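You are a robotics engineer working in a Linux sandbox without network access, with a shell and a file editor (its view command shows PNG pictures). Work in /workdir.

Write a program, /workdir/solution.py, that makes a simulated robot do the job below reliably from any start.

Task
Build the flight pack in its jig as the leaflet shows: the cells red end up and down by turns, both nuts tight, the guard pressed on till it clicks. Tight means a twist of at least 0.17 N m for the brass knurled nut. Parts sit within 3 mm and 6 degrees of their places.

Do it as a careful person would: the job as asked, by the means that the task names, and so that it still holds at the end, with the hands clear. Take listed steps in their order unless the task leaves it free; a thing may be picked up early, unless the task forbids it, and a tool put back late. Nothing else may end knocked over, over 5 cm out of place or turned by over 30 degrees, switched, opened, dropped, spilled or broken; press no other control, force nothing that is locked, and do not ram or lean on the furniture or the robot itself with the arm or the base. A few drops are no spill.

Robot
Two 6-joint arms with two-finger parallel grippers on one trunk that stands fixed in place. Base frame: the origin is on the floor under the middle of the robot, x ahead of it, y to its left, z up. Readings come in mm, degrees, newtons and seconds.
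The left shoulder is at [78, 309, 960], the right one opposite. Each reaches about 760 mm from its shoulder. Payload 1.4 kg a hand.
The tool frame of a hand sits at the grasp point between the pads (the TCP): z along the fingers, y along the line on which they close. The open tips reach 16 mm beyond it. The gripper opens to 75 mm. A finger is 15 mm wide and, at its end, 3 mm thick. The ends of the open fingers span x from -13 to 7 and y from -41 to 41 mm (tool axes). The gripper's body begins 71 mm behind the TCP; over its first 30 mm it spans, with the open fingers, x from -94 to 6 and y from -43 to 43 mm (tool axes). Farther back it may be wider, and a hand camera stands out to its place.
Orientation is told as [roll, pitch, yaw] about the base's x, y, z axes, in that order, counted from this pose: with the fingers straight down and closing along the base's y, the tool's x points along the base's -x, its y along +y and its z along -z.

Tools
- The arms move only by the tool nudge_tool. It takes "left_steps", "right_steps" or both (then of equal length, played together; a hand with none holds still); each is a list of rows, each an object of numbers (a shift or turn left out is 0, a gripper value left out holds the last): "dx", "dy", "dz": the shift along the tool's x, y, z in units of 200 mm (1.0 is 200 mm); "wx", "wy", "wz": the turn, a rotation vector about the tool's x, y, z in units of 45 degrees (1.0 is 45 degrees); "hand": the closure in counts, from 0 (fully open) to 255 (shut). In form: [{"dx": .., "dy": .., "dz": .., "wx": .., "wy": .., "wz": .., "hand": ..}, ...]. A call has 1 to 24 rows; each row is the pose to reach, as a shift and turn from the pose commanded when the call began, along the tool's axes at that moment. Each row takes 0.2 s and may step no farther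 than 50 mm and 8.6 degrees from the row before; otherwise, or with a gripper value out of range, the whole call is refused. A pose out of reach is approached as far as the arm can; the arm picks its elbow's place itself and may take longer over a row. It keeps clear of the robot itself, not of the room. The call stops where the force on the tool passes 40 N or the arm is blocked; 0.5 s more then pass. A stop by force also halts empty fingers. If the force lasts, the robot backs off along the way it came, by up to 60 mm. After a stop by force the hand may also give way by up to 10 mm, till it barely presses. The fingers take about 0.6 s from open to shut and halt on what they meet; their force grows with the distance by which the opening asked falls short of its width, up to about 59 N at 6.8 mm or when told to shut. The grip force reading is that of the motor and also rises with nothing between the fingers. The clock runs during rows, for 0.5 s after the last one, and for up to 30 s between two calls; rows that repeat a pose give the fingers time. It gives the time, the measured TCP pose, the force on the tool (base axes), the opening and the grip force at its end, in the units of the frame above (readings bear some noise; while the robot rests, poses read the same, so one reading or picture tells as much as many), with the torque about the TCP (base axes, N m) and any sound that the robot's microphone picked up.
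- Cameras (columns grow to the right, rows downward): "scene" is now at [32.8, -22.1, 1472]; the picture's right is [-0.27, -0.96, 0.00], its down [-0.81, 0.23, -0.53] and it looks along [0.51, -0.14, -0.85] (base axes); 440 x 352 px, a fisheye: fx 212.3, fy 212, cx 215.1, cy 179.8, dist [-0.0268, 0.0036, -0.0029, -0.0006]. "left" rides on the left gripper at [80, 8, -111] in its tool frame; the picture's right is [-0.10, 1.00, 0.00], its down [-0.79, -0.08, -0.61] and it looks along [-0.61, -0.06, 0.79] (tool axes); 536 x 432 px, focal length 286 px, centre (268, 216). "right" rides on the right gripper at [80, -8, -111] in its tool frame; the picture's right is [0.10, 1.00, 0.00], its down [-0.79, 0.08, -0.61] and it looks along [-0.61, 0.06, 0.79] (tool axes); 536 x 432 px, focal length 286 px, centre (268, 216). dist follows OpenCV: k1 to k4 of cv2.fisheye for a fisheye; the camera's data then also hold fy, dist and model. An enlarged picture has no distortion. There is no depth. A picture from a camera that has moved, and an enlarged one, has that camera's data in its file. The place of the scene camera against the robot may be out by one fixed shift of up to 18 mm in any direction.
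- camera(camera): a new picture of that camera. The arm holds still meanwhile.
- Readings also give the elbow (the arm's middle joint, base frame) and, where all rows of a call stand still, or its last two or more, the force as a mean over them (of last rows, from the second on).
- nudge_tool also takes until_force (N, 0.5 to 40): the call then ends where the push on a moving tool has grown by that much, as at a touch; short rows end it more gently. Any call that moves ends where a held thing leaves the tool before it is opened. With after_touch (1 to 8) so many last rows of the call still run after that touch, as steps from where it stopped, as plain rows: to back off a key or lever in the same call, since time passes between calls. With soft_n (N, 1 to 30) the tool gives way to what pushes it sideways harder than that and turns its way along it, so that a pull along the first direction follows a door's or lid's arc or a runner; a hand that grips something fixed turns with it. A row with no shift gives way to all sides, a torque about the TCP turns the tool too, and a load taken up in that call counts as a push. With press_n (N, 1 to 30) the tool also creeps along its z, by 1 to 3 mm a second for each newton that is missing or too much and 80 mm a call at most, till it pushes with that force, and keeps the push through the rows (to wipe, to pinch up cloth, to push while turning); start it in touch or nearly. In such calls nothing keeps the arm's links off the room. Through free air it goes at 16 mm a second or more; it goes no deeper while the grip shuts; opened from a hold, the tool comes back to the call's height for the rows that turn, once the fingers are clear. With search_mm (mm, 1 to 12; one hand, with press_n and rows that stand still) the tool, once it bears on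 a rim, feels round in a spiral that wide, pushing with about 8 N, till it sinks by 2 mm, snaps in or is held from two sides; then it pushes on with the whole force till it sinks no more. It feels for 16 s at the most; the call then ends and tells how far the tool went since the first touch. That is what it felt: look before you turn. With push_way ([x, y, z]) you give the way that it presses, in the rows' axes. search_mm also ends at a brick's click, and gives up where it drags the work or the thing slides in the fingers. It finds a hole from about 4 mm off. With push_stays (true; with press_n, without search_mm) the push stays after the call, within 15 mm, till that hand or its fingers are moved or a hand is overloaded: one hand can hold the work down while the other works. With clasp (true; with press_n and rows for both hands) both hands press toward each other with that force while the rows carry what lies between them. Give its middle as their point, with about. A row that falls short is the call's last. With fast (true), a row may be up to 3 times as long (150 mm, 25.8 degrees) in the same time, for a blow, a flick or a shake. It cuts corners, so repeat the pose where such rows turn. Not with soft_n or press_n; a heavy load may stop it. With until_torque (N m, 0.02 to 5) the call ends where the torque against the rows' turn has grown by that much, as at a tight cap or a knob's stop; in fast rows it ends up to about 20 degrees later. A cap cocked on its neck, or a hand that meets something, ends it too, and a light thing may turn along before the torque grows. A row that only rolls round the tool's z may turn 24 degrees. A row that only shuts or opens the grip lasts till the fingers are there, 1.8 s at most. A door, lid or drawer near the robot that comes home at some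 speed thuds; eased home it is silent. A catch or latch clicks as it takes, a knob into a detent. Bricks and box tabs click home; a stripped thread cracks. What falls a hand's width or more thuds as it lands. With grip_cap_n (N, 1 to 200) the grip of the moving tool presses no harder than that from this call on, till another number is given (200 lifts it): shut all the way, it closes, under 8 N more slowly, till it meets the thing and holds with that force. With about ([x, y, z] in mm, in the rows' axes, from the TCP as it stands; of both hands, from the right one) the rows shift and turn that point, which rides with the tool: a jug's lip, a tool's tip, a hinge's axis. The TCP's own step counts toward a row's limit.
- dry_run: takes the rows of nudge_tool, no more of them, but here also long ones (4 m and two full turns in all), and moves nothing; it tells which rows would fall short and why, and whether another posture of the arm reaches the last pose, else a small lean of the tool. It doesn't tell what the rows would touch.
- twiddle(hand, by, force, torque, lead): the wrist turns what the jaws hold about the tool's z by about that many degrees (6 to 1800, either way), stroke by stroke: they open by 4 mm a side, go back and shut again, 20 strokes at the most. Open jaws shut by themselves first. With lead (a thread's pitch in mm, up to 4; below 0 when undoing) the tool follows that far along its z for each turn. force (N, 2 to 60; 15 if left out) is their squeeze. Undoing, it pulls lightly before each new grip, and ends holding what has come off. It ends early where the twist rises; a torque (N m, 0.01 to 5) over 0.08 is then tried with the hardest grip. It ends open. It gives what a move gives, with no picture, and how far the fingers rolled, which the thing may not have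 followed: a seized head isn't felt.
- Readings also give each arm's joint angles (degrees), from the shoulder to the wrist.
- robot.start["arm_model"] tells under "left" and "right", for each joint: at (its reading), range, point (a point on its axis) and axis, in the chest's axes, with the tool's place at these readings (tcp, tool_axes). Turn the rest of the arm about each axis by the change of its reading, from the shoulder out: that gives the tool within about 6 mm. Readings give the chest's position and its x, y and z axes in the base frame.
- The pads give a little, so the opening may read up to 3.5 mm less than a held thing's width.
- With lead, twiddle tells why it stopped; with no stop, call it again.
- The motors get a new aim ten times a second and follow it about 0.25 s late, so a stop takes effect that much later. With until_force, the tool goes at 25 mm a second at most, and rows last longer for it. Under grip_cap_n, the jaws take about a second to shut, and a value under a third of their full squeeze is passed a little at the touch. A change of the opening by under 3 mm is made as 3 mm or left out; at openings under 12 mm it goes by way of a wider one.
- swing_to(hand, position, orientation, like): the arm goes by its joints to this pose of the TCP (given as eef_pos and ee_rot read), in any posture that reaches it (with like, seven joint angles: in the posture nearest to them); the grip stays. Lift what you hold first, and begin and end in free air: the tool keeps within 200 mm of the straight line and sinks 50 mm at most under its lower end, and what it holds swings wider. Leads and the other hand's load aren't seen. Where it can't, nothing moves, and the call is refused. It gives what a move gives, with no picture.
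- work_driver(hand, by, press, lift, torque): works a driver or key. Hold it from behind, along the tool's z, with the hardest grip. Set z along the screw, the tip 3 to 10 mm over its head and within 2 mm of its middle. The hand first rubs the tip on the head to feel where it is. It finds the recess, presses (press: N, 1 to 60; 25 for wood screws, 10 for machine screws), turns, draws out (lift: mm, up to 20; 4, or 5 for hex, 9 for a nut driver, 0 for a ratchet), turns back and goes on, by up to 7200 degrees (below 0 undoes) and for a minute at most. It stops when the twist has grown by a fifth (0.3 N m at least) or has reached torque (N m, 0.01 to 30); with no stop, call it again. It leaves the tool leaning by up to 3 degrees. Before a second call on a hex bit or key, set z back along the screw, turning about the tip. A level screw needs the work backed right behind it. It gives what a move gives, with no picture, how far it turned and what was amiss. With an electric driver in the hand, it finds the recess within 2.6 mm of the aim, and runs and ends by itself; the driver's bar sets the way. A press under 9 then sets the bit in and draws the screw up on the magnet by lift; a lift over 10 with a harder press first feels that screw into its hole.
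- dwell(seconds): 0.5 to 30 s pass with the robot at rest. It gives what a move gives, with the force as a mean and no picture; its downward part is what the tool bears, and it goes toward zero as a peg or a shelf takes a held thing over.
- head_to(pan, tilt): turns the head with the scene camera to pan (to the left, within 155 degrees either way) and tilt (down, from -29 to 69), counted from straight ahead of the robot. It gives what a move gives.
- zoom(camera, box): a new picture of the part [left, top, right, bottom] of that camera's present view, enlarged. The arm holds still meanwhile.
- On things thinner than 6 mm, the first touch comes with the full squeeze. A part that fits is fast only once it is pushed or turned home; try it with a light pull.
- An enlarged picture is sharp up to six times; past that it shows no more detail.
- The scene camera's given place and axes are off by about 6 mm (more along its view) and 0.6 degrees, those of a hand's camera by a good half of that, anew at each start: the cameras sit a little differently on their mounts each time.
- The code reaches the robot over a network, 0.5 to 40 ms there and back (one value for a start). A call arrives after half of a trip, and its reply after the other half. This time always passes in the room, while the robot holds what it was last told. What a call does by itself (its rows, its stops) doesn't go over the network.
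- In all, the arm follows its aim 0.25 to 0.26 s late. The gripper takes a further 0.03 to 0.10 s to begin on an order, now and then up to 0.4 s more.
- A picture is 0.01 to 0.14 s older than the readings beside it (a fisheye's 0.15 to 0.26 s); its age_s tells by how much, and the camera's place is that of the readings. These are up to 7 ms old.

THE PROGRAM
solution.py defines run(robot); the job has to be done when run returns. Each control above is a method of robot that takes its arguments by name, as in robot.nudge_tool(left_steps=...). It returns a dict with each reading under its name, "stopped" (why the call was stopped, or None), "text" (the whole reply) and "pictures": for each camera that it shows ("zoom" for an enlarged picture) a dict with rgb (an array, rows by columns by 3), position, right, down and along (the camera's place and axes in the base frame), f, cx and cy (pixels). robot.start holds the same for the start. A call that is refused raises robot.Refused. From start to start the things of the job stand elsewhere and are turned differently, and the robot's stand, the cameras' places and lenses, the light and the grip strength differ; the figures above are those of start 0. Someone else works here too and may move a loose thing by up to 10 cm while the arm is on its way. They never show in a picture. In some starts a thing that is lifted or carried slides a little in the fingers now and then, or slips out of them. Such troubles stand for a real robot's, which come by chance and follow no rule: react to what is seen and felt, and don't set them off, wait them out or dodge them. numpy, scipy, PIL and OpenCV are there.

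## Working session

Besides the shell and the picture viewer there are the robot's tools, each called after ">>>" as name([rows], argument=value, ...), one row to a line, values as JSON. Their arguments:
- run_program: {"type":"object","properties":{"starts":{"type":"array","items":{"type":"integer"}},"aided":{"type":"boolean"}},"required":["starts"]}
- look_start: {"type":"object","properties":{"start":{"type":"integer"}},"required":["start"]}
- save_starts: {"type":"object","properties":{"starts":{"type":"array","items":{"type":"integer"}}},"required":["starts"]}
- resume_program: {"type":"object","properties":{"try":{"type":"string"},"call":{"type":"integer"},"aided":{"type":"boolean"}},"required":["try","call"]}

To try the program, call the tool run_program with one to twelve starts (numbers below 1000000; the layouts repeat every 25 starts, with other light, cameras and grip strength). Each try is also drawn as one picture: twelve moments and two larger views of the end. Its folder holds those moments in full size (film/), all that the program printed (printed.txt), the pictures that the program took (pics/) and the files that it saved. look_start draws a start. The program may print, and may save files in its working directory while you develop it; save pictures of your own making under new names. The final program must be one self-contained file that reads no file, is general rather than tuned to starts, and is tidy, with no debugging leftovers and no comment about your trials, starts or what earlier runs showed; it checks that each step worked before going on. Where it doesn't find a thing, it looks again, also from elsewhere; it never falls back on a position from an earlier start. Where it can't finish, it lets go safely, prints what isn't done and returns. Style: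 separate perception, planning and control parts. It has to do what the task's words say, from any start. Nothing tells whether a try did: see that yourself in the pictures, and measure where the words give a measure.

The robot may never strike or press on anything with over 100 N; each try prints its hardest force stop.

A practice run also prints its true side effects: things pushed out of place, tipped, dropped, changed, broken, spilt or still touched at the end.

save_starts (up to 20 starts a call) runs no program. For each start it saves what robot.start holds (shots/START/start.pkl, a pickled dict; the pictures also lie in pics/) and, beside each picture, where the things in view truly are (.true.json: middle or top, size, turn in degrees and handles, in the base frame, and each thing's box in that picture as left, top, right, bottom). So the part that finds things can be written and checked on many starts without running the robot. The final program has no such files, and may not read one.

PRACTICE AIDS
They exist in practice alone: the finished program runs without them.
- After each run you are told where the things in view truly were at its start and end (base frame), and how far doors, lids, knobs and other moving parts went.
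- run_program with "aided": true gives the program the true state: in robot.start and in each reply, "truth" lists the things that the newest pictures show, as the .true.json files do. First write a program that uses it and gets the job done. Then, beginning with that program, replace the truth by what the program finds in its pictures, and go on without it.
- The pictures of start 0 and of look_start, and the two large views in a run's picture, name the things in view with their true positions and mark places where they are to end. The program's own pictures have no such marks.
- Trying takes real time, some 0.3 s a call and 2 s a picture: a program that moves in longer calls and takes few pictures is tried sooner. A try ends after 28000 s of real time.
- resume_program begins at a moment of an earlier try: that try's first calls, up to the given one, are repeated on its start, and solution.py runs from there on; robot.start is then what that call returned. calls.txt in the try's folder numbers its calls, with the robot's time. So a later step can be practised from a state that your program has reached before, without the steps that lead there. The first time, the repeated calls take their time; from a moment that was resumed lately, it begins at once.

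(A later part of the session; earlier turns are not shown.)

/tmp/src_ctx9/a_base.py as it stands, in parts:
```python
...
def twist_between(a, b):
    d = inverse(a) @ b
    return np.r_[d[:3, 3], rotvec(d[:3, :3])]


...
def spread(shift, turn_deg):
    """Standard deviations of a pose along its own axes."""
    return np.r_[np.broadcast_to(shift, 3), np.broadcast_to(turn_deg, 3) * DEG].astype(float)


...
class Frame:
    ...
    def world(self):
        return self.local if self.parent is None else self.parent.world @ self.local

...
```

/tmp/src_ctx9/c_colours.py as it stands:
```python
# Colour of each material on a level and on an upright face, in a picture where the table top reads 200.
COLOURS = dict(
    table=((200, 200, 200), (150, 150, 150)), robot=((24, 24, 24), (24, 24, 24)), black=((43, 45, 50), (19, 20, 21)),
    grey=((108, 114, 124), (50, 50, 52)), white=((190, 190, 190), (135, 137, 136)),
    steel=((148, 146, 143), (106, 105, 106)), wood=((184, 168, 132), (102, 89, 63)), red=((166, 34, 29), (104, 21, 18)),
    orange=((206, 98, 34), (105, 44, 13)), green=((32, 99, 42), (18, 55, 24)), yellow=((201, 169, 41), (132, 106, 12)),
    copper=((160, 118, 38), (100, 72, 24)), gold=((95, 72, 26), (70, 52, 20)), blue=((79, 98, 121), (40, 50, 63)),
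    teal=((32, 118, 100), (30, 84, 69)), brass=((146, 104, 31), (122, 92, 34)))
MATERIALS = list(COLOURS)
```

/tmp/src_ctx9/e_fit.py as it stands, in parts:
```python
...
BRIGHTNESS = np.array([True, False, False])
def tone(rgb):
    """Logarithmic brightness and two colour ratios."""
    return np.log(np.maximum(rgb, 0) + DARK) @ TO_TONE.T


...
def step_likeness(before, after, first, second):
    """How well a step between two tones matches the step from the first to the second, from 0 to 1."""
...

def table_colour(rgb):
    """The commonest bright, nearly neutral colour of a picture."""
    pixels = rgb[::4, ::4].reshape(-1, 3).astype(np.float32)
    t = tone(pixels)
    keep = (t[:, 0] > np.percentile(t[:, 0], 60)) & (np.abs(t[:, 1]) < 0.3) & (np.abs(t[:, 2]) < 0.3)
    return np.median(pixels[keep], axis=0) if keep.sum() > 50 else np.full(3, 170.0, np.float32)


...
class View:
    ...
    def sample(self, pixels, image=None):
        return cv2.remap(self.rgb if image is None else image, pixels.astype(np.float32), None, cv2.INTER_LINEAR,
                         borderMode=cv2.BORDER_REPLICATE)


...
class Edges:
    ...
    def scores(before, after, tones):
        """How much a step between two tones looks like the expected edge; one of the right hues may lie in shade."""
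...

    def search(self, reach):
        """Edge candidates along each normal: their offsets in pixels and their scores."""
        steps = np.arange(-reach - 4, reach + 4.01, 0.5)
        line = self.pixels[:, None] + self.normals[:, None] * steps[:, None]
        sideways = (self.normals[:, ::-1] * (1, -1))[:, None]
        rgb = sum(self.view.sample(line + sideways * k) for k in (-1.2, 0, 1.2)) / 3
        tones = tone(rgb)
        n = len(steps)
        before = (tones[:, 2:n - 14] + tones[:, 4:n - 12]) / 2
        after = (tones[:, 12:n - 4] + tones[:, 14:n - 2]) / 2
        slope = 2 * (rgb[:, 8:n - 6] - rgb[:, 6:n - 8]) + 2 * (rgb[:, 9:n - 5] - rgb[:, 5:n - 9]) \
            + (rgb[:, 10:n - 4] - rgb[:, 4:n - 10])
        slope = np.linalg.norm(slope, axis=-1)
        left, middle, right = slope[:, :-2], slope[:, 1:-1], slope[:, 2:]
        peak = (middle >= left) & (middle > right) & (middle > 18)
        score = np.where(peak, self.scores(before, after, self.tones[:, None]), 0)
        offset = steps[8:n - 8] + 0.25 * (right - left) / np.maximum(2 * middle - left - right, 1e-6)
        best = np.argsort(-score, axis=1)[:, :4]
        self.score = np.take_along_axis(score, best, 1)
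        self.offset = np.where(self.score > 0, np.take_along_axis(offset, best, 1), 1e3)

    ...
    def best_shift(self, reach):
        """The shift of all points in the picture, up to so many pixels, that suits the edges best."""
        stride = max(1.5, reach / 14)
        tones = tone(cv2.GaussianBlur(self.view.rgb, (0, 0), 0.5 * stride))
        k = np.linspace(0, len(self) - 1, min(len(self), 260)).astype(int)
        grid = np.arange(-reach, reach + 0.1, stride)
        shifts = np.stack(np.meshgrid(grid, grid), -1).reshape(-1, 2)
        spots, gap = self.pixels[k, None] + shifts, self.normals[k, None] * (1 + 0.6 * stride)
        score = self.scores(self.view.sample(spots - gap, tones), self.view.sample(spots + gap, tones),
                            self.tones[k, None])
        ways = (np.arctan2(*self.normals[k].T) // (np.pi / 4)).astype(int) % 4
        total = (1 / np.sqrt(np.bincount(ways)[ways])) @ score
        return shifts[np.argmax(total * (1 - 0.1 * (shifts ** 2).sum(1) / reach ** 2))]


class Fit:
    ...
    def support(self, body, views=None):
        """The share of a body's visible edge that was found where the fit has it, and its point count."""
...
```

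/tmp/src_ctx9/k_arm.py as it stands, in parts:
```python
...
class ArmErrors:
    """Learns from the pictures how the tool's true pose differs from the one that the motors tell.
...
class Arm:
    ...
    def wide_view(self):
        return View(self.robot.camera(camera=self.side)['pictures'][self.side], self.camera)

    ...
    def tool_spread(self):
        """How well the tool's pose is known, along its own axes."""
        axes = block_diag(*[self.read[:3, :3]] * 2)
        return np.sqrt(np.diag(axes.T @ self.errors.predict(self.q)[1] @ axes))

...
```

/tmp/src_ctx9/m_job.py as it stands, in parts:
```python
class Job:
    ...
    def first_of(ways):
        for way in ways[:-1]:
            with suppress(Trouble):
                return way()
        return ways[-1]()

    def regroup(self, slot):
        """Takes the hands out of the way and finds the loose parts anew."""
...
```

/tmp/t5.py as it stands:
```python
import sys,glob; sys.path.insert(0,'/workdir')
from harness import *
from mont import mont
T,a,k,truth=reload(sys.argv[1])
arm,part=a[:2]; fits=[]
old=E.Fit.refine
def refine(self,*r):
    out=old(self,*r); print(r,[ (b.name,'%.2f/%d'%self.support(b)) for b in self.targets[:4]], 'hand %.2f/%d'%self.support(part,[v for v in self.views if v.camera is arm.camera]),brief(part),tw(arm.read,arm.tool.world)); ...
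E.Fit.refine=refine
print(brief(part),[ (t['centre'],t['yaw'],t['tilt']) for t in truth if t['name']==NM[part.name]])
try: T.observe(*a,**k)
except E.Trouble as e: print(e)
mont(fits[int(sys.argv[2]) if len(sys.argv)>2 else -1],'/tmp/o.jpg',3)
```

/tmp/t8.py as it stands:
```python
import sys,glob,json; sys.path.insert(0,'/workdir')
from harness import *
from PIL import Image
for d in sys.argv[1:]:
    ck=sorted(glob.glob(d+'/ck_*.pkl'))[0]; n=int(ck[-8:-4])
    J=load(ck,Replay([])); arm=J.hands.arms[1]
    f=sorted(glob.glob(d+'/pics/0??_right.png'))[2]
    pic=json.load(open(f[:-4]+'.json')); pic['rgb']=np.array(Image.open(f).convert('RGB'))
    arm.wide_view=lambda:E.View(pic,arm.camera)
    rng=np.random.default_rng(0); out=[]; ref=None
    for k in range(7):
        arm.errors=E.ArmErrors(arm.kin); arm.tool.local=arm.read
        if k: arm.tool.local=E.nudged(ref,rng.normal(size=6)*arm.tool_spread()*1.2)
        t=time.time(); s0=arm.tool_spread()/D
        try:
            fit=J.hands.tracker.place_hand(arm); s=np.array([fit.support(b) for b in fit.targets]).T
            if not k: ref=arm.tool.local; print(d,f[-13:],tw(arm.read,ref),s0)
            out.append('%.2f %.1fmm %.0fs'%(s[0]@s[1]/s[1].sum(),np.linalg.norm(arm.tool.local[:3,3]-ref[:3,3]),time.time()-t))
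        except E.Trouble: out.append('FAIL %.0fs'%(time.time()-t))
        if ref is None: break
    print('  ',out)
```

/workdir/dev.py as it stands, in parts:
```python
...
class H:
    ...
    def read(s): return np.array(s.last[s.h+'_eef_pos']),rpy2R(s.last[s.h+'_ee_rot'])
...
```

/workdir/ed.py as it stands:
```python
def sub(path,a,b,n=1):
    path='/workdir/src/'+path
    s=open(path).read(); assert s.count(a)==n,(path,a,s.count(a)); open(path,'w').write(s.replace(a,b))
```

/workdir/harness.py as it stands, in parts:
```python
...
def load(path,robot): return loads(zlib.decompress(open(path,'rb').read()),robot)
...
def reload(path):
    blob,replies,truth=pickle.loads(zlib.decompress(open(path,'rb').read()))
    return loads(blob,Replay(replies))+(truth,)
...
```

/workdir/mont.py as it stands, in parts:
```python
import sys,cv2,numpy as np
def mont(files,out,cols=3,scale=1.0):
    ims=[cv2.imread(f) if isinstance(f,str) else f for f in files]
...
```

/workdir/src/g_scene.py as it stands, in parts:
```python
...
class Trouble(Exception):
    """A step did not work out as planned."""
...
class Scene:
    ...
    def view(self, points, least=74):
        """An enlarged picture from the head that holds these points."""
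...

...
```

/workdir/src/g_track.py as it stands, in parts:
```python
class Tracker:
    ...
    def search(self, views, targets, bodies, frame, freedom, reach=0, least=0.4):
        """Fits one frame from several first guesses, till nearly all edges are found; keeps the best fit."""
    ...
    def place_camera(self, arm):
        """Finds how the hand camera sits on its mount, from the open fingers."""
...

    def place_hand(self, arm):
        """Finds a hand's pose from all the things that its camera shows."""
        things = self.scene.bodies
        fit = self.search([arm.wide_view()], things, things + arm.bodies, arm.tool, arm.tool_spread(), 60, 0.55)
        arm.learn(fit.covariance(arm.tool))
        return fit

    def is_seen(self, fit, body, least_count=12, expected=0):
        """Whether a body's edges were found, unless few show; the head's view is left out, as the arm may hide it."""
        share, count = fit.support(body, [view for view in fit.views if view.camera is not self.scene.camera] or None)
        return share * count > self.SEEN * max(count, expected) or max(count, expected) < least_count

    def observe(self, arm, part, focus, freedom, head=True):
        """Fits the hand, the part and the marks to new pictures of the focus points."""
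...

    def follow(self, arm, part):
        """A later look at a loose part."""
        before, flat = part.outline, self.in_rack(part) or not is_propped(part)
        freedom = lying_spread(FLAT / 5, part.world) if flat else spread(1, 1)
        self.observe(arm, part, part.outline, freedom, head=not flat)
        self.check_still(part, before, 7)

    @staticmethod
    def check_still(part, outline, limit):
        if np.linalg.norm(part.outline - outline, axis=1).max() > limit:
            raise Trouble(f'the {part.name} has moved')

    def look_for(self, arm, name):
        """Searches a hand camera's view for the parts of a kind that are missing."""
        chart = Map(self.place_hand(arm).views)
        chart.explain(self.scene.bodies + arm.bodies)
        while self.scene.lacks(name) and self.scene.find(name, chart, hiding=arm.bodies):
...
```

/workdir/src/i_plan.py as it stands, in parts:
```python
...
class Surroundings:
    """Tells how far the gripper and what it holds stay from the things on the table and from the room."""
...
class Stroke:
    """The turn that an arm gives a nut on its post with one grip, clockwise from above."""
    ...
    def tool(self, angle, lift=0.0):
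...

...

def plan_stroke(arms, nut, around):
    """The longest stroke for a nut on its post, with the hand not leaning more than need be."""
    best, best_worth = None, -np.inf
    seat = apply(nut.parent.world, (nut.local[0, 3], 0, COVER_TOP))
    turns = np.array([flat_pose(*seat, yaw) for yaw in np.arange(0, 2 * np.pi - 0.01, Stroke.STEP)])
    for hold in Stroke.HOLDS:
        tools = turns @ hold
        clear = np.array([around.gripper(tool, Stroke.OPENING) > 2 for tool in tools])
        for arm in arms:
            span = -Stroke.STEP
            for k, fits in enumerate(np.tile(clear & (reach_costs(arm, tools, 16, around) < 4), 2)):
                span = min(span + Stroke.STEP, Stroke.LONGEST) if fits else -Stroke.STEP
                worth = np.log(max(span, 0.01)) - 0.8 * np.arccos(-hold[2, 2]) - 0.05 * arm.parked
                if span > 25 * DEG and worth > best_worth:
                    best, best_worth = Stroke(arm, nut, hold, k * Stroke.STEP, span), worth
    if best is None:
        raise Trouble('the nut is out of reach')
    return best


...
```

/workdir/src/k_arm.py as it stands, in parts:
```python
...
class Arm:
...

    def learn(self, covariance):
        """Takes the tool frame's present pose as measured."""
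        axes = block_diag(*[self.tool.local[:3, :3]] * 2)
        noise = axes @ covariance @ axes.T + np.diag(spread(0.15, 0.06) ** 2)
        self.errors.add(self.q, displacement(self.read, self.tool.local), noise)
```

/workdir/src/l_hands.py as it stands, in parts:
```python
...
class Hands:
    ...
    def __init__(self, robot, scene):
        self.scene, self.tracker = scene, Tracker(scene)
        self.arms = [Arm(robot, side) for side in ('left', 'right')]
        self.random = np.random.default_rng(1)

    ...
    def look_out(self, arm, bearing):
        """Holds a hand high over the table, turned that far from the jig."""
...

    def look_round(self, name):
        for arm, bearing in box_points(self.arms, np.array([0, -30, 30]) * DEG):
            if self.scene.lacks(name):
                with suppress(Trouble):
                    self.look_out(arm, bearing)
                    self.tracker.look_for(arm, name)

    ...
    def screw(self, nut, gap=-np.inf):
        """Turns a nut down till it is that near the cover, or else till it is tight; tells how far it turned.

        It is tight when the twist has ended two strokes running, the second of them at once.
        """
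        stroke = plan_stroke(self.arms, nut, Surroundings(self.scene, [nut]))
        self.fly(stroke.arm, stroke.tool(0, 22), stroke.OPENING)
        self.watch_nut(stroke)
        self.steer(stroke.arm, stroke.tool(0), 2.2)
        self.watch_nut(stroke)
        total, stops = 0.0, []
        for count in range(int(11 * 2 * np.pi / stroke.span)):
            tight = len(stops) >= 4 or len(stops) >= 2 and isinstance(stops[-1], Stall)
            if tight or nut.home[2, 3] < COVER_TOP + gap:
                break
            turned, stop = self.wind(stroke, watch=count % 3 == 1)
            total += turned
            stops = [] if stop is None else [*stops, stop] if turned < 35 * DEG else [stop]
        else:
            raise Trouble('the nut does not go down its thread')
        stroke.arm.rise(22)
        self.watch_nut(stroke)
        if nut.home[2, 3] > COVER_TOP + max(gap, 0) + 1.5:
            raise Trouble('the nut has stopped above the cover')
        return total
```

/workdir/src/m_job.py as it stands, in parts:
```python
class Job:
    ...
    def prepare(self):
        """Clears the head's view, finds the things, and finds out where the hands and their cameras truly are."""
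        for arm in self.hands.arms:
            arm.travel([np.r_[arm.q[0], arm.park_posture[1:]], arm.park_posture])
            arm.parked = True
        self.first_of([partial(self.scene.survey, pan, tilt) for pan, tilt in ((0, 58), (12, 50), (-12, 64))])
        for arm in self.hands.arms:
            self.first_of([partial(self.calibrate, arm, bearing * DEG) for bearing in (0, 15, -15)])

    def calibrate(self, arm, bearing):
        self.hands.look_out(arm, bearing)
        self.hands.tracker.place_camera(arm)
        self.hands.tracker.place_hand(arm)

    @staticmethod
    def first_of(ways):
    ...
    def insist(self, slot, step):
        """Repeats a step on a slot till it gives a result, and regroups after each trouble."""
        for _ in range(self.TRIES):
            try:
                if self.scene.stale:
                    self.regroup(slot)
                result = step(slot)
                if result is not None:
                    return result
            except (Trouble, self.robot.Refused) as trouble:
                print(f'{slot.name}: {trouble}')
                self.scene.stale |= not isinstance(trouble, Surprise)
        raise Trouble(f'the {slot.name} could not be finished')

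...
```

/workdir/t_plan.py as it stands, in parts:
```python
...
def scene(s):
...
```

```bash
cd /workdir; cat > /tmp/t10.py <<'E'
import sys,glob; sys.path.insert(0,'/workdir')
from harness import *
out={}
for f in sorted(glob.glob('runs/04[1-3]*/obse*.pkl')):
    try: T,a,k,truth=reload(f)
    except Exception as e: continue
    arm,part=a[:2]
    if part.name!='nut': continue
    try: fit=T.observe(*a,**k); out[f]=(fit.support(part),part.centre,arm.tool.world[:3,3])
    except E.Trouble as e: out[f]=((0,0),part.centre,arm.tool.world[:3,3])
    except IndexError: pass
pickle.dump(out,open(sys.argv[1],'wb'))
if len(sys.argv)>2:
    old=pickle.load(open(sys.argv[2],'rb'))
    for f in out:
        if f in old: print(f[5:],'%.2f -> %.2f'%(old[f][0][0],out[f][0][0]),out[f][1]-old[f][1],out[f][2]-old[f][2])
E
python3 /tmp/t10.py /tmp/old10.pkl; python3 - <<'E'
from ed import sub
sub('c_colours.py','MATERIALS = list(COLOURS)','MATERIALS = list(COLOURS)\nBRASS_GLARE = (240, 222, 135)')
sub('e_fit.py','''def table_colour(rgb):''','''def edge_scores(before, after, tones):
    """How much a step between two tones looks like the expected edge; one of the right hues may lie in shade."""
    first, second = tones[..., 0, :], tones[..., 1, :]
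    hue = (second - first)[..., 1:]
    right_hue = np.clip(1.5 * ((after - before)[..., 1:] * hue).sum(-1), 0, (hue * hue).sum(-1))
    right_hue /= np.maximum((hue * hue).sum(-1), 0.09)
    shaded = [np.where(BRIGHTNESS, np.minimum(wanted, seen), wanted)
              for wanted, seen in ((first, before), (second, after))]
    return np.maximum(step_likeness(before, after, first, second),
                      0.6 * right_hue * step_likeness(before, after, *shaded))


def table_colour(rgb):''')
s=open('src/e_fit.py').read(); a=s.index('    @staticmethod\n    def scores'); b=s.index('    def search(self, reach)')
s=s[:a]+'''    def scores(self, before, after, rows=slice(None)):
        """How well the steps seen for some points suit their edges; level brass may mirror a lamp."""
        tones, shiny = self.tones[rows], ((self.material == MATERIALS.index('brass')) & self.level)[rows]
        score, k = edge_scores(before, after, tones[:, None]), shiny.any(1)
        glaring = np.where(shiny[k, :, None], tone(np.array(BRASS_GLARE)), tones[k])
        score[k] = np.maximum(score[k], 0.8 * edge_scores(before[k], after[k], glaring[:, None]))
        return score

'''+s[b:]
open('src/e_fit.py','w').write(s)
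sub('e_fit.py','self.scores(before, after, self.tones[:, None])','self.scores(before, after)')
sub('e_fit.py','''self.view.sample(spots + gap, tones),
                            self.tones[k, None])''','''self.view.sample(spots + gap, tones), k)''')
sub('g_track.py','least_count=12','least_count=25')
E
python3 /tmp/t10.py /tmp/new10.pkl /tmp/old10.pkl | awk 'NR%2==1' | head -50;  python3 /tmp/t5.py runs/043_start37/obse0931.pkl 1
```

```text
041_start10/obse1152.pkl 0.51 -> 0.59 [ 0.0 -0.0 -0.0] [-0.0  0.0 -0.0]
041_start10/obse1189.pkl 0.43 -> 0.56 [ 0.3 -0.0  0.0] [-0.0  0.0  0.0]
041_start10/obse1230.pkl 0.40 -> 0.49 [ 0.2 -0.0  0.0] [ 0.0 -0.0 -0.0]
041_start17/obse0939.pkl 0.62 -> 0.62 [ 0.0  0.0 -0.0] [-0.0  0.0  0.0]
041_start19/obse1059.pkl 0.37 -> 0.38 [ 0.2 -0.0 -0.0] [-0.1 -0.1  0.2]
041_start6/obse0855.pkl 0.55 -> 0.55 [ 0.0 -0.0  0.0] [ 0.0 -0.0 -0.0]
041_start6/obse1019.pkl 0.43 -> 0.43 [-0.0  0.0  0.0] [0.0 0.0 0.0]
041_start6/obse1032.pkl 0.42 -> 0.44 [0.0 0.0 0.0] [-0.0 -0.0  0.0]
041_start6/obse1040.pkl 0.44 -> 0.46 [ 0.0 -0.0 -0.0] [ 0.0 -0.0  0.0]
041_start6/obse1048.pkl 0.41 -> 0.43 [ 0.0  0.0 -0.0] [0.0 0.0 0.0]
041_start6/obse1058.pkl 0.32 -> 0.32 [-0.0 -0.0  0.0] [-0.0 -0.0  0.0]
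041_start6/obse1068.pkl 0.45 -> 0.45 [-0.0  0.0  0.0] [-0.0  0.2 -0.1]
041_start6/obse1100.pkl 0.64 -> 0.65 [ 0.0 -0.0 -0.0] [ 0.0 -0.0  0.0]
041_start6/obse1146.pkl 0.42 -> 0.44 [ 0.0 -0.0 -0.0] [-0.0  0.0  0.0]
041_start6/obse1175.pkl 0.48 -> 0.48 [0.0 0.0 0.0] [ 0.0 -0.0 -0.0]
041_start6/obse1204.pkl 0.56 -> 0.56 [ 0.0 -0.0 -0.0] [ 0.0 -0.0 -0.0]
041_start6/obse1242.pkl 0.48 -> 0.48 [-0.0 -0.0  0.0] [-0.0 -0.0  0.0]
041_start6/obse1305.pkl 0.53 -> 0.53 [0.0 0.0 0.0] [ 0.0  0.0 -0.0]
043_start34/obse0793.pkl 0.48 -> 0.48 [-0.0  0.0 -0.0] [ 0.0 -0.0 -0.0]
043_start34/obse1161.pkl 0.46 -> 0.45 [-0.0  0.0  0.0] [ 0.0 -0.0  0.0]
043_start37/obse0931.pkl 0.00 -> 0.54 [ 0.1 -0.3 -0.1] [-0.2  0.1  0.7]
nut[405, 89, 747] y0 t0 [([407.0, 96.0, 746.0], -24.0, 0), ([526.0, 4.0, 834.0], -76.0, 0)]
(12, 7, 3) [('nut', '0.49/62'), ('jig', '0.36/149'), ('rack', '0.62/55'), ('cell', '0.44/5')] hand 0.49/62 nut[405, 89, 746] y0 t0 [  6.2 -24.1  -8.5  -4.2   2.3   1.0]
(5, 3, 2) [('nut', '0.54/114'), ('jig', '0.36/149'), ('rack', '0.65/61'), ('cell', '0.44/5')] hand 0.54/114 nut[405, 89, 746] y0 t0 [  6.1 -24.0  -8.4  -4.3   2.3   1.0]
```

```bash
cd /workdir; python3 /tmp/t5.py runs/041_start6/obse1058.pkl -1; cp /tmp/o.jpg /tmp/o1.jpg; python3 /tmp/t5.py runs/041_start19/obse1059.pkl -1; cp /tmp/o.jpg /tmp/o2.jpg; python3 -c "
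import cv2,numpy as np
a,b=cv2.imread('/tmp/o1.jpg'),cv2.imread('/tmp/o2.jpg'); w=max(a.shape[1],b.shape[1]); p=lambda x:np.pad(x,((0,0),(0,w-x.shape[1]),(0,0)))
cv2.imwrite('/tmp/o.jpg',np.vstack([p(a),p(b)]))"
```

```text
nut[523, -82, 841] y-130 t1 [([526.0, -74.0, 839.0], 8.0, 163), ([526.0, 76.0, 835.0], 16.0, 0)]
(12, 7, 3) [('nut', '0.59/28'), ('jig', '0.78/262'), ('stand', '0.96/97'), ('cell', '0.51/5')] hand 0.59/28 nut[521, -80, 840] y-129 t1 [-5.2 -4.3  1.5 -0.4 -0.9 -0.6]
(5, 3, 2) [('nut', '0.32/67'), ('jig', '0.81/316'), ('stand', '0.96/97'), ('cell', '0.51/5')] hand 0.32/67 nut[521, -79, 839] y-129 t1 [-5.2 -3.7  1.4 -0.6 -1.0 -0.6]
nut[615, -219, 747] y0 t0 [([627.0, -220.0, 746.0], -41.0, 180), ([526.0, 75.0, 835.0], -179.0, 0)]
(12, 7, 3) [('nut', '0.54/103'), ('jig', '0.00/0'), ('stand', '0.97/19'), ('shell', '0.00/0')] hand 0.54/103 nut[612, -219, 747] y0 t0 [-14.1   0.4   5.5   1.0  -2.4   2.5]
(5, 3, 2) [('nut', '0.38/200'), ('jig', '0.00/0'), ('stand', '0.97/19'), ('shell', '0.00/0')] hand 0.38/200 nut[612, -219, 747] y0 t0 [-14.1   0.3   5.5   1.0  -2.4   2.5]
```

View /tmp/o.jpg

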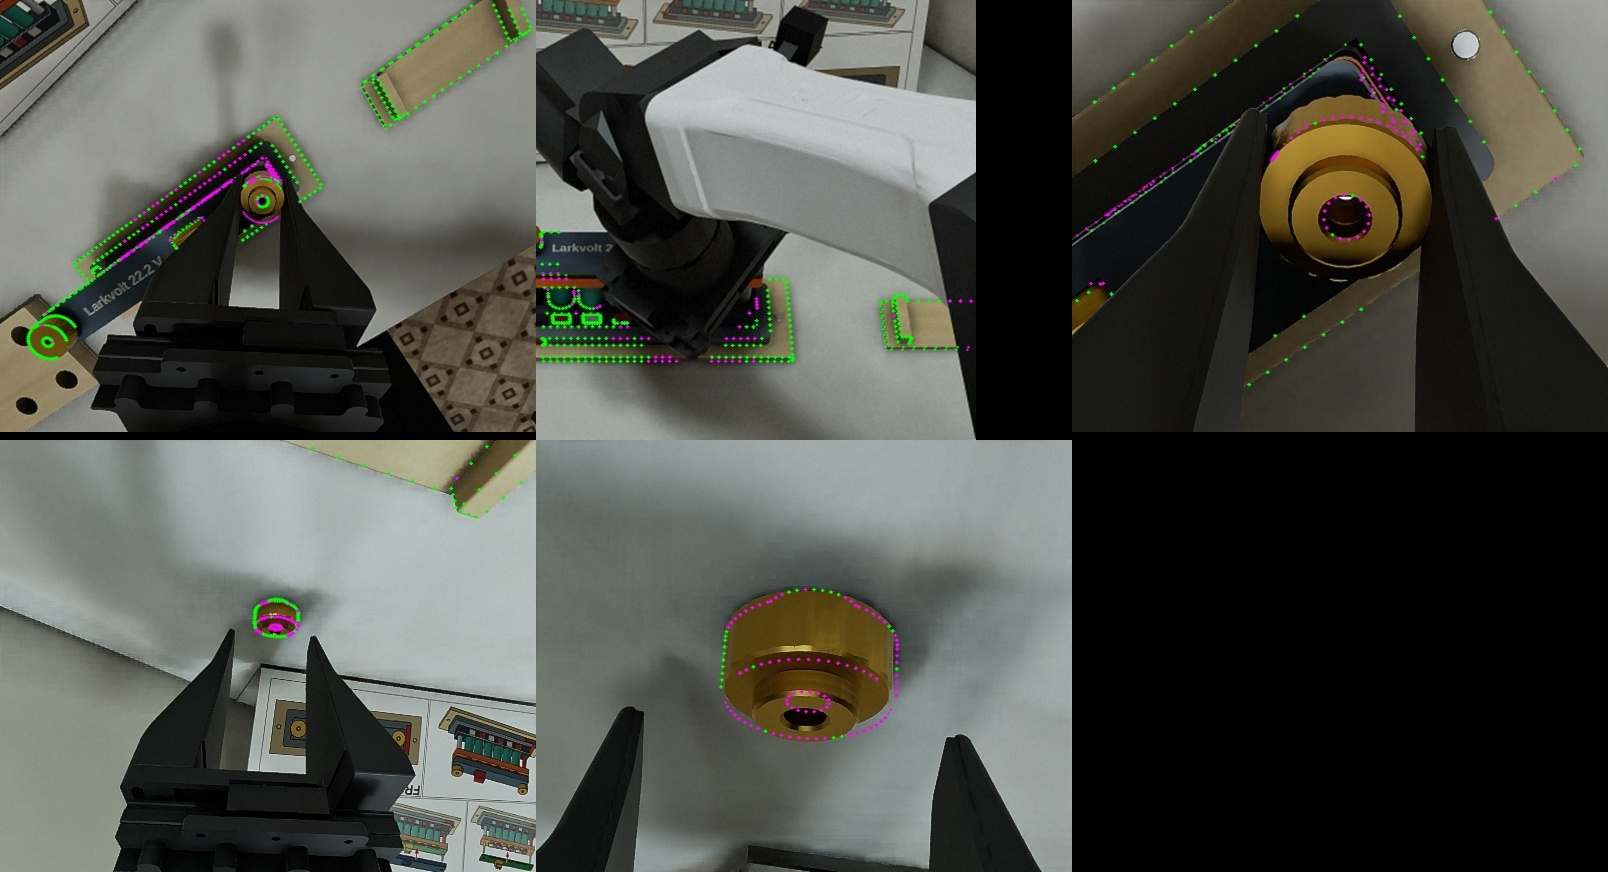

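```bash
cd /workdir; python3 - <<'E'
from ed import sub
sub('g_track.py','''        """Finds a hand's pose from all the things that its camera shows."""
        things = self.scene.bodies
        fit = self.search([arm.wide_view()], things, things + arm.bodies, arm.tool, arm.tool_spread(), 60, 0.55)
''','''        """Finds a hand's pose from all the things that its camera shows; the arm forgets what contradicts that."""
        things, expected = self.scene.bodies, arm.tool.local
        fit = self.search([arm.wide_view()], things, things + arm.bodies, arm.tool, spread(13, 2.2), 60, 0.55)
        if (np.abs(twist_between(expected, arm.tool.local)) > 4 * arm.tool_spread()).any():
            arm.forget()
''')
sub('k_arm.py','''    def learn(self, covariance):''','''    def forget(self):
        self.errors = ArmErrors(self.kin)

    def learn(self, covariance):''')
sub('m_job.py','''        for arm in self.hands.arms:
            self.first_of([partial(self.calibrate, arm, bearing * DEG) for bearing in (0, 15, -15)])

    def calibrate(self, arm, bearing):
        self.hands.look_out(arm, bearing)
        self.hands.tracker.place_camera(arm)
        self.hands.tracker.place_hand(arm)
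''','''        self.calibrate()

    def calibrate(self):
        for arm in self.hands.arms:
            self.first_of([partial(self.hands.calibrate, arm, bearing * DEG) for bearing in (0, 15, -15)])
''')
sub('l_hands.py','''    def look_round(self, name):''','''    def calibrate(self, arm, bearing):
        self.look_out(arm, bearing)
        self.tracker.place_camera(arm)
        self.tracker.place_hand(arm)

    def look_round(self, name):''')
sub('m_job.py','''        """Repeats a step on a slot till it gives a result, and regroups after each trouble."""
        for _ in range(self.TRIES):
            try:
                if self.scene.stale:
                    self.regroup(slot)
                result = step(slot)
                if result is not None:
                    return result
            except (Trouble, self.robot.Refused) as trouble:
                print(f'{slot.name}: {trouble}')
''','''        """Repeats a step on a slot till it gives a result; it regroups after troubles and calibrates if they last."""
        troubles = 0
        for _ in range(self.TRIES):
            try:
                if self.scene.stale:
                    self.regroup(slot)
                if troubles % 4 == 2:
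                    self.calibrate()
                result, troubles = step(slot), 0
                if result is not None:
                    return result
            except (Trouble, self.robot.Refused) as trouble:
                print(f'{slot.name}: {trouble}')
                troubles += 1
''')
sub('i_plan.py','''def plan_stroke(arms, nut, around):
    """The longest stroke for a nut on its post, with the hand not leaning more than need be."""''','''def plan_stroke(arms, nut, around, failed=()):
    """The longest stroke for a nut on its post, with the hand not leaning more than need be and unlike failed ones."""''')
sub('i_plan.py','''            span = -Stroke.STEP
''','''            span = -Stroke.STEP
            doubt = sum(old.arm is arm and old.nut is nut and np.abs(old.hold - hold)[2, :3].max() < 0.15
                        for old in failed)
''')
sub('i_plan.py',"- 0.05 * arm.parked\n","- 0.05 * arm.parked - 0.25 * doubt\n")
sub('l_hands.py',"self.random = np.random.default_rng(1)","self.random, self.failed_strokes = np.random.default_rng(1), []")
sub('l_hands.py','''        stroke = plan_stroke(self.arms, nut, Surroundings(self.scene, [nut]))
''','''        stroke = plan_stroke(self.arms, nut, Surroundings(self.scene, [nut]), self.failed_strokes)
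        self.failed_strokes.append(stroke)
''')
sub('l_hands.py','''            raise Trouble('the nut has stopped above the cover')
''','''            raise Trouble('the nut has stopped above the cover')
        self.failed_strokes.remove(stroke)
''')
E
sed -i 's/failed_strokes/unfinished_strokes/g' src/l_hands.py; python3 /tmp/t8.py runs/043_start40 runs/041_start17; python3 t_plan.py 0 | tail -1; python3 t_scene.py 0 1 2 3 4 5 6 7 8 9 > /tmp/s1.txt 2>&1 & python3 t_scene.py 10 11 12 13 14 15 16 17 18 19 > /tmp/s2.txt 2>&1; wait; cat /tmp/s1.txt /tmp/s2.txt | cut -c1-250
```

```text
runs/043_start40 038_right.png [  5.9 -12.2  -3.3  -5.1   3.0   2.6] [15.0 14.1  7.8  1.9  2.3  2.1]
   ['0.95 0.0mm 2s', '0.95 0.0mm 1s', '0.95 0.0mm 1s', '0.95 0.1mm 1s', '0.95 0.0mm 1s', '0.95 0.0mm 1s', '0.95 0.1mm 1s']
runs/041_start17 035_right.png [ 10.3 -14.3  -1.9  -4.0   1.1   0.9] [15.1 14.0  7.8  1.9  2.3  2.1]
   ['0.73 0.0mm 8s', '0.73 0.0mm 8s', '0.73 0.0mm 8s', '0.73 0.2mm 7s', '0.73 0.1mm 8s', '0.73 0.0mm 8s', '0.73 0.1mm 8s']
   legs 16 strokes [('right', 125, 45), ('right', 145, 25)] 8s
0 16.3s 16 front -195 off [-1.58 -2.74  0.52] [('shell', [4.1, -2.1, -0.0], 1, 0), ('board', [3.1, -0.3, -0.8], 1, 0), ('cover', [4.4, 0.3, -0.7], 0, 0)]
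1 16.5s 16 front -192 off [ 3.39 -6.21  0.52] [('cell', [0.2, 51.0, 0.0], 0, 180), ('guard', [0.5, -0.3, -0.5], 3, 0)]
2 18.2s 16 front -192 off [-6.46 -1.74  0.52] []
3 15.5s 16 front -192 off [ -3.88 -10.14   0.53] [('shell', [-4.2, 0.7, -0.0], 0, 0), ('spacer', [-2.9, 0.6, -0.6], 0, 0), ('cover', [-3.9, -0.9, -0.7], 0, 0)]
4 17.1s 16 front -192 off [-4.5   3.81  0.52] []
5 14.7s 16 front -195 off [11.02  0.67  0.52] [('cell', [-0.5, -52.6, 0.0], 0, -180), ('board', [-4.5, 0.4, -0.8], -1, 0), ('spacer', [-6.7, 0.6, -0.6], 0, 0), ('cover', [-7.1, -1.7, -0.7], -1, 0)]
6 17.5s 15 front -192 off [-4.37 -5.51  0.52] [('board', [6.3, -4.0, -10.8], -1, 0)]
7 18.7s 16 front -192 off [-3.45 -0.71  0.52] [('guard', [-0.3, 0.3, -0.5], 2, 0)]
8 18.5s 16 front -192 off [-8.07  2.33  0.52] [('shell', [2.8, 0.9, -0.0], 0, 0), ('board', [2.6, 0.6, -2.0], 0, 0), ('cover', [3.1, 1.7, -0.7], 0, 0)]
9 21.1s 16 front -192 off [-12.13   3.7    0.52] [('shell', [2.9, -0.8, -0.0], 0, 0), ('board', [3.0, 2.2, -0.5], 1, -2), ('spacer', [3.3, -0.4, -0.6], 0, 0), ('cover', [3.1, 1.7, -0.7], 1, 0)]
10 17.9s 16 front -195 off [ -4.08 -10.72   0.52] [('shell', [-7.7, 1.9, -0.0], -1, 0), ('board', [-8.0, -2.0, -1.1], -2, 1), ('spacer', [-7.2, 0.3, -0.6], -1, 0), ('cover', [-9.1, -1.7, -0.7], 179, 0), ('guard', [2.4, 2.5, -0.5], -1, 0)]
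11 19.2s 16 front -192 off [-4.84 -4.56  0.52] []
12 16.8s 16 front -192 off [ 1.83 -0.39  0.52] [('shell', [-2.7, 0.0, -0.0], 0, 0), ('board', [-2.7, -1.2, -2.2], 0, 0), ('cover', [-3.5, -0.3, -0.7], 0, 0)]
13 18.8s 16 front -192 off [-2.83  9.4   0.52] [('board', [3.2, 0.5, -1.5], 0, 2)]
14 17.5s 16 front -192 off [-3.08  6.89  0.53] []
15 17.5s 16 front -192 off [-11.31  10.26   0.52] [('board', [3.3, -0.3, -2.3], 1, -1), ('cover', [2.5, 0.5, -0.7], 0, 0)]
16 22.0s 16 front -192 off [0.12 7.49 0.52] []
17 21.4s 16 front -195 off [11.09 -5.02  0.53] [('shell', [-6.8, 0.1, -0.0], -1, 0), ('board', [-4.7, -1.1, -0.9], -1, 0), ('spacer', [-13.2, 2.7, 13.3], 1, 3), ('cover', [-6.4, -2.9, -0.7], -1, 0)]
18 16.9s 16 front -192 off [-4.28 -5.52  0.52] [('board', [0.5, -0.2, -2.6], -1, 1)]
19 21.4s 16 front -192 off [-13.87   1.28   0.52] [('board', [2.3, 0.5, -2.4], 0, -3)]
```

```bash
cd /workdir; grep -v "^observe" runs/043_start36/trace.txt | cut -c1-190 | sed -n 14,50p; for s in 34 36 37; do grep "^screw\|press_till\|snap" runs/043_start$s/trace.txt | cut -c1-150; grep "^wind" runs/043_start$s/trace.txt | grep -v NoneType | cut -c1-150; done
```

```text
back_off [51-51 t117]
take_stock [54-66 t117] 16 ['shell[528, 90, 766] y-94 t107', 'board[571, -194, 757] y-163 t3', 'spacer[410, -145, 745] y89 t0', 'cover[607, -155, 745] y-57 t0', 'nut[340, 258, 747] y0 t0', '
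look_round [66-66 t117]
== fill shell 0 ck 66
next_move [66-66 t117] shell[528, 90, 766] y-94 t107 VIA [399.0 433.0] l 39.9 (l11 y-4 rm19 op18) (l29 y87 rm40 op18) x-74 real 206
locate [68-71 t154] shell[530, 92, 759] y-92 t112 T[539, 104, 759] y-92 t112
grasp [66-83 t167] shell w 7.8 miss [0.9 0.8 0.7 0.1 0.1 -0.0]
swing [99-100 t191]  [-2.6 -0.3 -1.0 -0.1 1.0 0.1] F [-1.5 -1.1 4.3]
locate [103-106 t196] shell[398, 479, 754] y-2 t90 T[404, 490, 753] y-2 t90
put_down [86-106 t196]
== fill shell 0 ck 106
next_move [106-106 t196] shell[398, 479, 754] y-2 t90 -> l 20.5 (l-30 y87 rm26 op18) (l60 y0 rm35 op18) x-75 real 282
locate [108-111 t207] shell[398, 479, 754] y-2 t90 T[404, 490, 753] y-2 t90
grasp [106-120 t218] shell w 7.8 miss [-0.3 -0.6 -0.0 -0.1 -0.1 0.2]
bring [123-129 t235]  [0.0 -6.3 11.2 -1.2 0.4 -0.4] F [0.5 -0.4 -1.2]
align [129-169 t258] [-0.7 -1.7 0.0 -0.1 0.2 0.1] h 3.0
swing [169-170 t260]  [0.4 -2.1 6.5 -0.4 0.3 -0.0] F [0.6 0.0 2.9]
rock [173-174 t264]
align [178-218 t290] [1.2 -2.0 0.0 -0.1 0.2 -0.4] h 4.2
swing [218-219 t292]  [0.2 -1.8 7.1 -0.4 0.2 -0.0] F [-1.0 -0.2 1.6]
rock [222-223 t296]
engage [129-226 t296]  [-0.9 -0.6 6.4 -0.3 0.7 -0.0] F [-0.4 -0.8 1.2]
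lower [226-227 t298] True [-1.5 0.4 0.8 -0.2 0.1 0.4] F [0.5 0.6 1.9]
slide_home [226-231 t299] True [0.7 0.5 -0.5 -0.1 0.1 -0.0] F [-1.4 1.7 4.9]
== fill cell 1 ck 237
next_move [237-237 t305] cell[491, 277, 777] y89 t0 -> l 0.0 (l0 y-70 rm24 op18) (l0 y-120 rm22 op18) x0 real 469
locate [239-242 t317] cell[491, 277, 777] y89 t0 T[498, 289, 776] y-90 t0
grasp [237-251 t328] cell w 17.0 miss [0.5 -0.7 0.5 -0.2 -0.1 0.2]
lower [260-263 t346] True [0.0 0.9 36.4 0.2 -0.0 -0.1] F [0.5 -0.2 -0.2]
bring [254-264 t348]  [-1.0 -0.7 25.6 -0.1 0.0 0.0] F [-1.5 0.7 -1.0]
align [264-275 t353] [-0.5 0.1 0.0 -0.3 0.1 -0.0] h 5.9
swing [275-276 t356]  [-1.7 -1.6 13.0 -1.5 0.4 -2.1] F [-1.6 -0.2 0.5]
engage [264-279 t356]  [-0.5 -0.4 13.4 -1.4 0.5 -2.4] F [-1.6 -0.2 0.5]
lower [279-280 t358] True [-0.1 -0.1 0.7 -0.1 -0.0 0.0] F [2.1 -0.2 0.8]
slide_home [279-284 t360] True [-0.5 -0.2 0.4 0.0 0.1 -0.0] F [-1.5 -0.1 3.3]
== fill cell 2 ck 290
next_move [290-290 t366] cell[435, 278, 776] y89 t0 -> l 0.1 (l-4 y-40 rm28 op18) (l-4 y-130 rm19 op18) x0 real 565
screw [831-901 t1167] 1523 h 1.11
screw [950-1097 t1544] 2170 h -0.32
screw [1097-1154 t1667] 776 h -0.52
screw [1154-1185 t1714] 19 h -0.29
!! 1262 nudge_tool None ['heard: snap'] 12.8 44.5
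press_till_click [1260-1262 t1798]  [-3.2 -2.6 -3.7 -0.8 1.1 0.3] F [-0.7 0.0 17.5]
wind [1083-1088 t1534] 49/124 Stall h -0.69 back [0.9 1.4 1.8] T[525, -5, 833] y-109 t0
wind [1088-1093 t1542] 9/124 Stall h -0.71 back [-0.0 0.5 0.6] T[525, -5, 833] y-114 t0
wind [1137-1145 t1656] 85/170 Stall h -0.48 back [0.0 -2.5 -0.3] T[526, 146, 833] y-16 t0
wind [1145-1150 t1664] 15/170 Stall h -0.51 back [-0.7 -0.9 -2.8] T[526, 146, 833] y-31 t0
wind [1167-1172 t1701] 9/124 Stall h -0.24 back [0.3 -0.4 3.9] T[525, -5, 833] y-114 t0
wind [1172-1181 t1711] 10/124 Stall h -0.25 back [1.1 1.3 5.6] T[525, -5, 833] y-114 t0
screw [898-975 t1196] 1525 h 1.21
screw [1035-1149 t1518] 2106 h -0.56
screw [1149-1201 t1623] 757 h -0.49
screw [1201-1230 t1658] 3 h -0.45
!! 1275 nudge_tool None ['heard: snap'] 20.0 0.0
press_till_click [1273-1275 t1711]  [-1.5 -1.8 -3.5 -0.9 0.3 -0.4] F [0.6 -1.2 20.2]
wind [1131-1139 t1506] 88/154 Stall h -0.90 back [3.0 1.4 0.5] T[490, 31, 833] y-14 t0
wind [1139-1145 t1516] 11/154 Stall h -0.93 back [1.1 -2.1 3.9] T[490, 31, 833] y-19 t0
wind [1184-1192 t1612] 63/170 Stall h -0.71 back [-0.1 0.6 -0.7] T[491, 181, 833] y55 t0
wind [1192-1197 t1620] 18/170 Stall h -0.75 back [0.0 0.6 0.9] T[491, 182, 833] y55 t0
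wind [1211-1216 t1644] 1/154 Stall h -0.46 back [2.0 0.0 3.0] T[490, 31, 833] y-19 t0
wind [1216-1226 t1656] 1/154 Stall h -0.41 back [3.2 -0.3 6.6] T[490, 31, 833] y-19 t0
screw [822-922 t1239] 1743 h 0.69
screw [992-1112 t1600] 2287 h -0.52
screw [1112-1153 t1681] 422 h 0.09
screw [1153-1180 t1715] 44 h -0.48
!! 1239 nudge_tool stopped in row 7 (left hand): the arm was blocked; the commanded pose is now the measured one ['heard: snap'] 20.0 43.7
press_till_click [1237-1240 t1790]  [0.9 0.4 0.8 -2.1 -0.1 0.2] F [-1.9 0.9 1.5]
wind [1095-1103 t1589] 60/170 Stall h -0.83 back [-1.0 -0.3 -1.9] T[525, -145, 833] y-45 t0
wind [1103-1108 t1598] 21/170 Stall h -0.88 back [-0.3 0.1 0.7] T[525, -146, 833] y-52 t0
wind [1137-1144 t1669] 131/129 Slip h -0.23 back [-0.2 -0.1 1.0] T[525, 5, 834] y-31 t0
wind [1144-1149 t1679] 33/129 Stall h -0.30 back [0.1 0.5 -0.1] T[525, 5, 834] y-45 t0
wind [1162-1167 t1702] 21/170 Stall h -0.38 back [-1.3 -0.4 -3.0] T[525, -145, 833] y-51 t0
wind [1167-1176 t1713] 22/170 Stall h -0.58 back [-0.2 -0.9 1.4] T[525, -145, 833] y-51 t0
```

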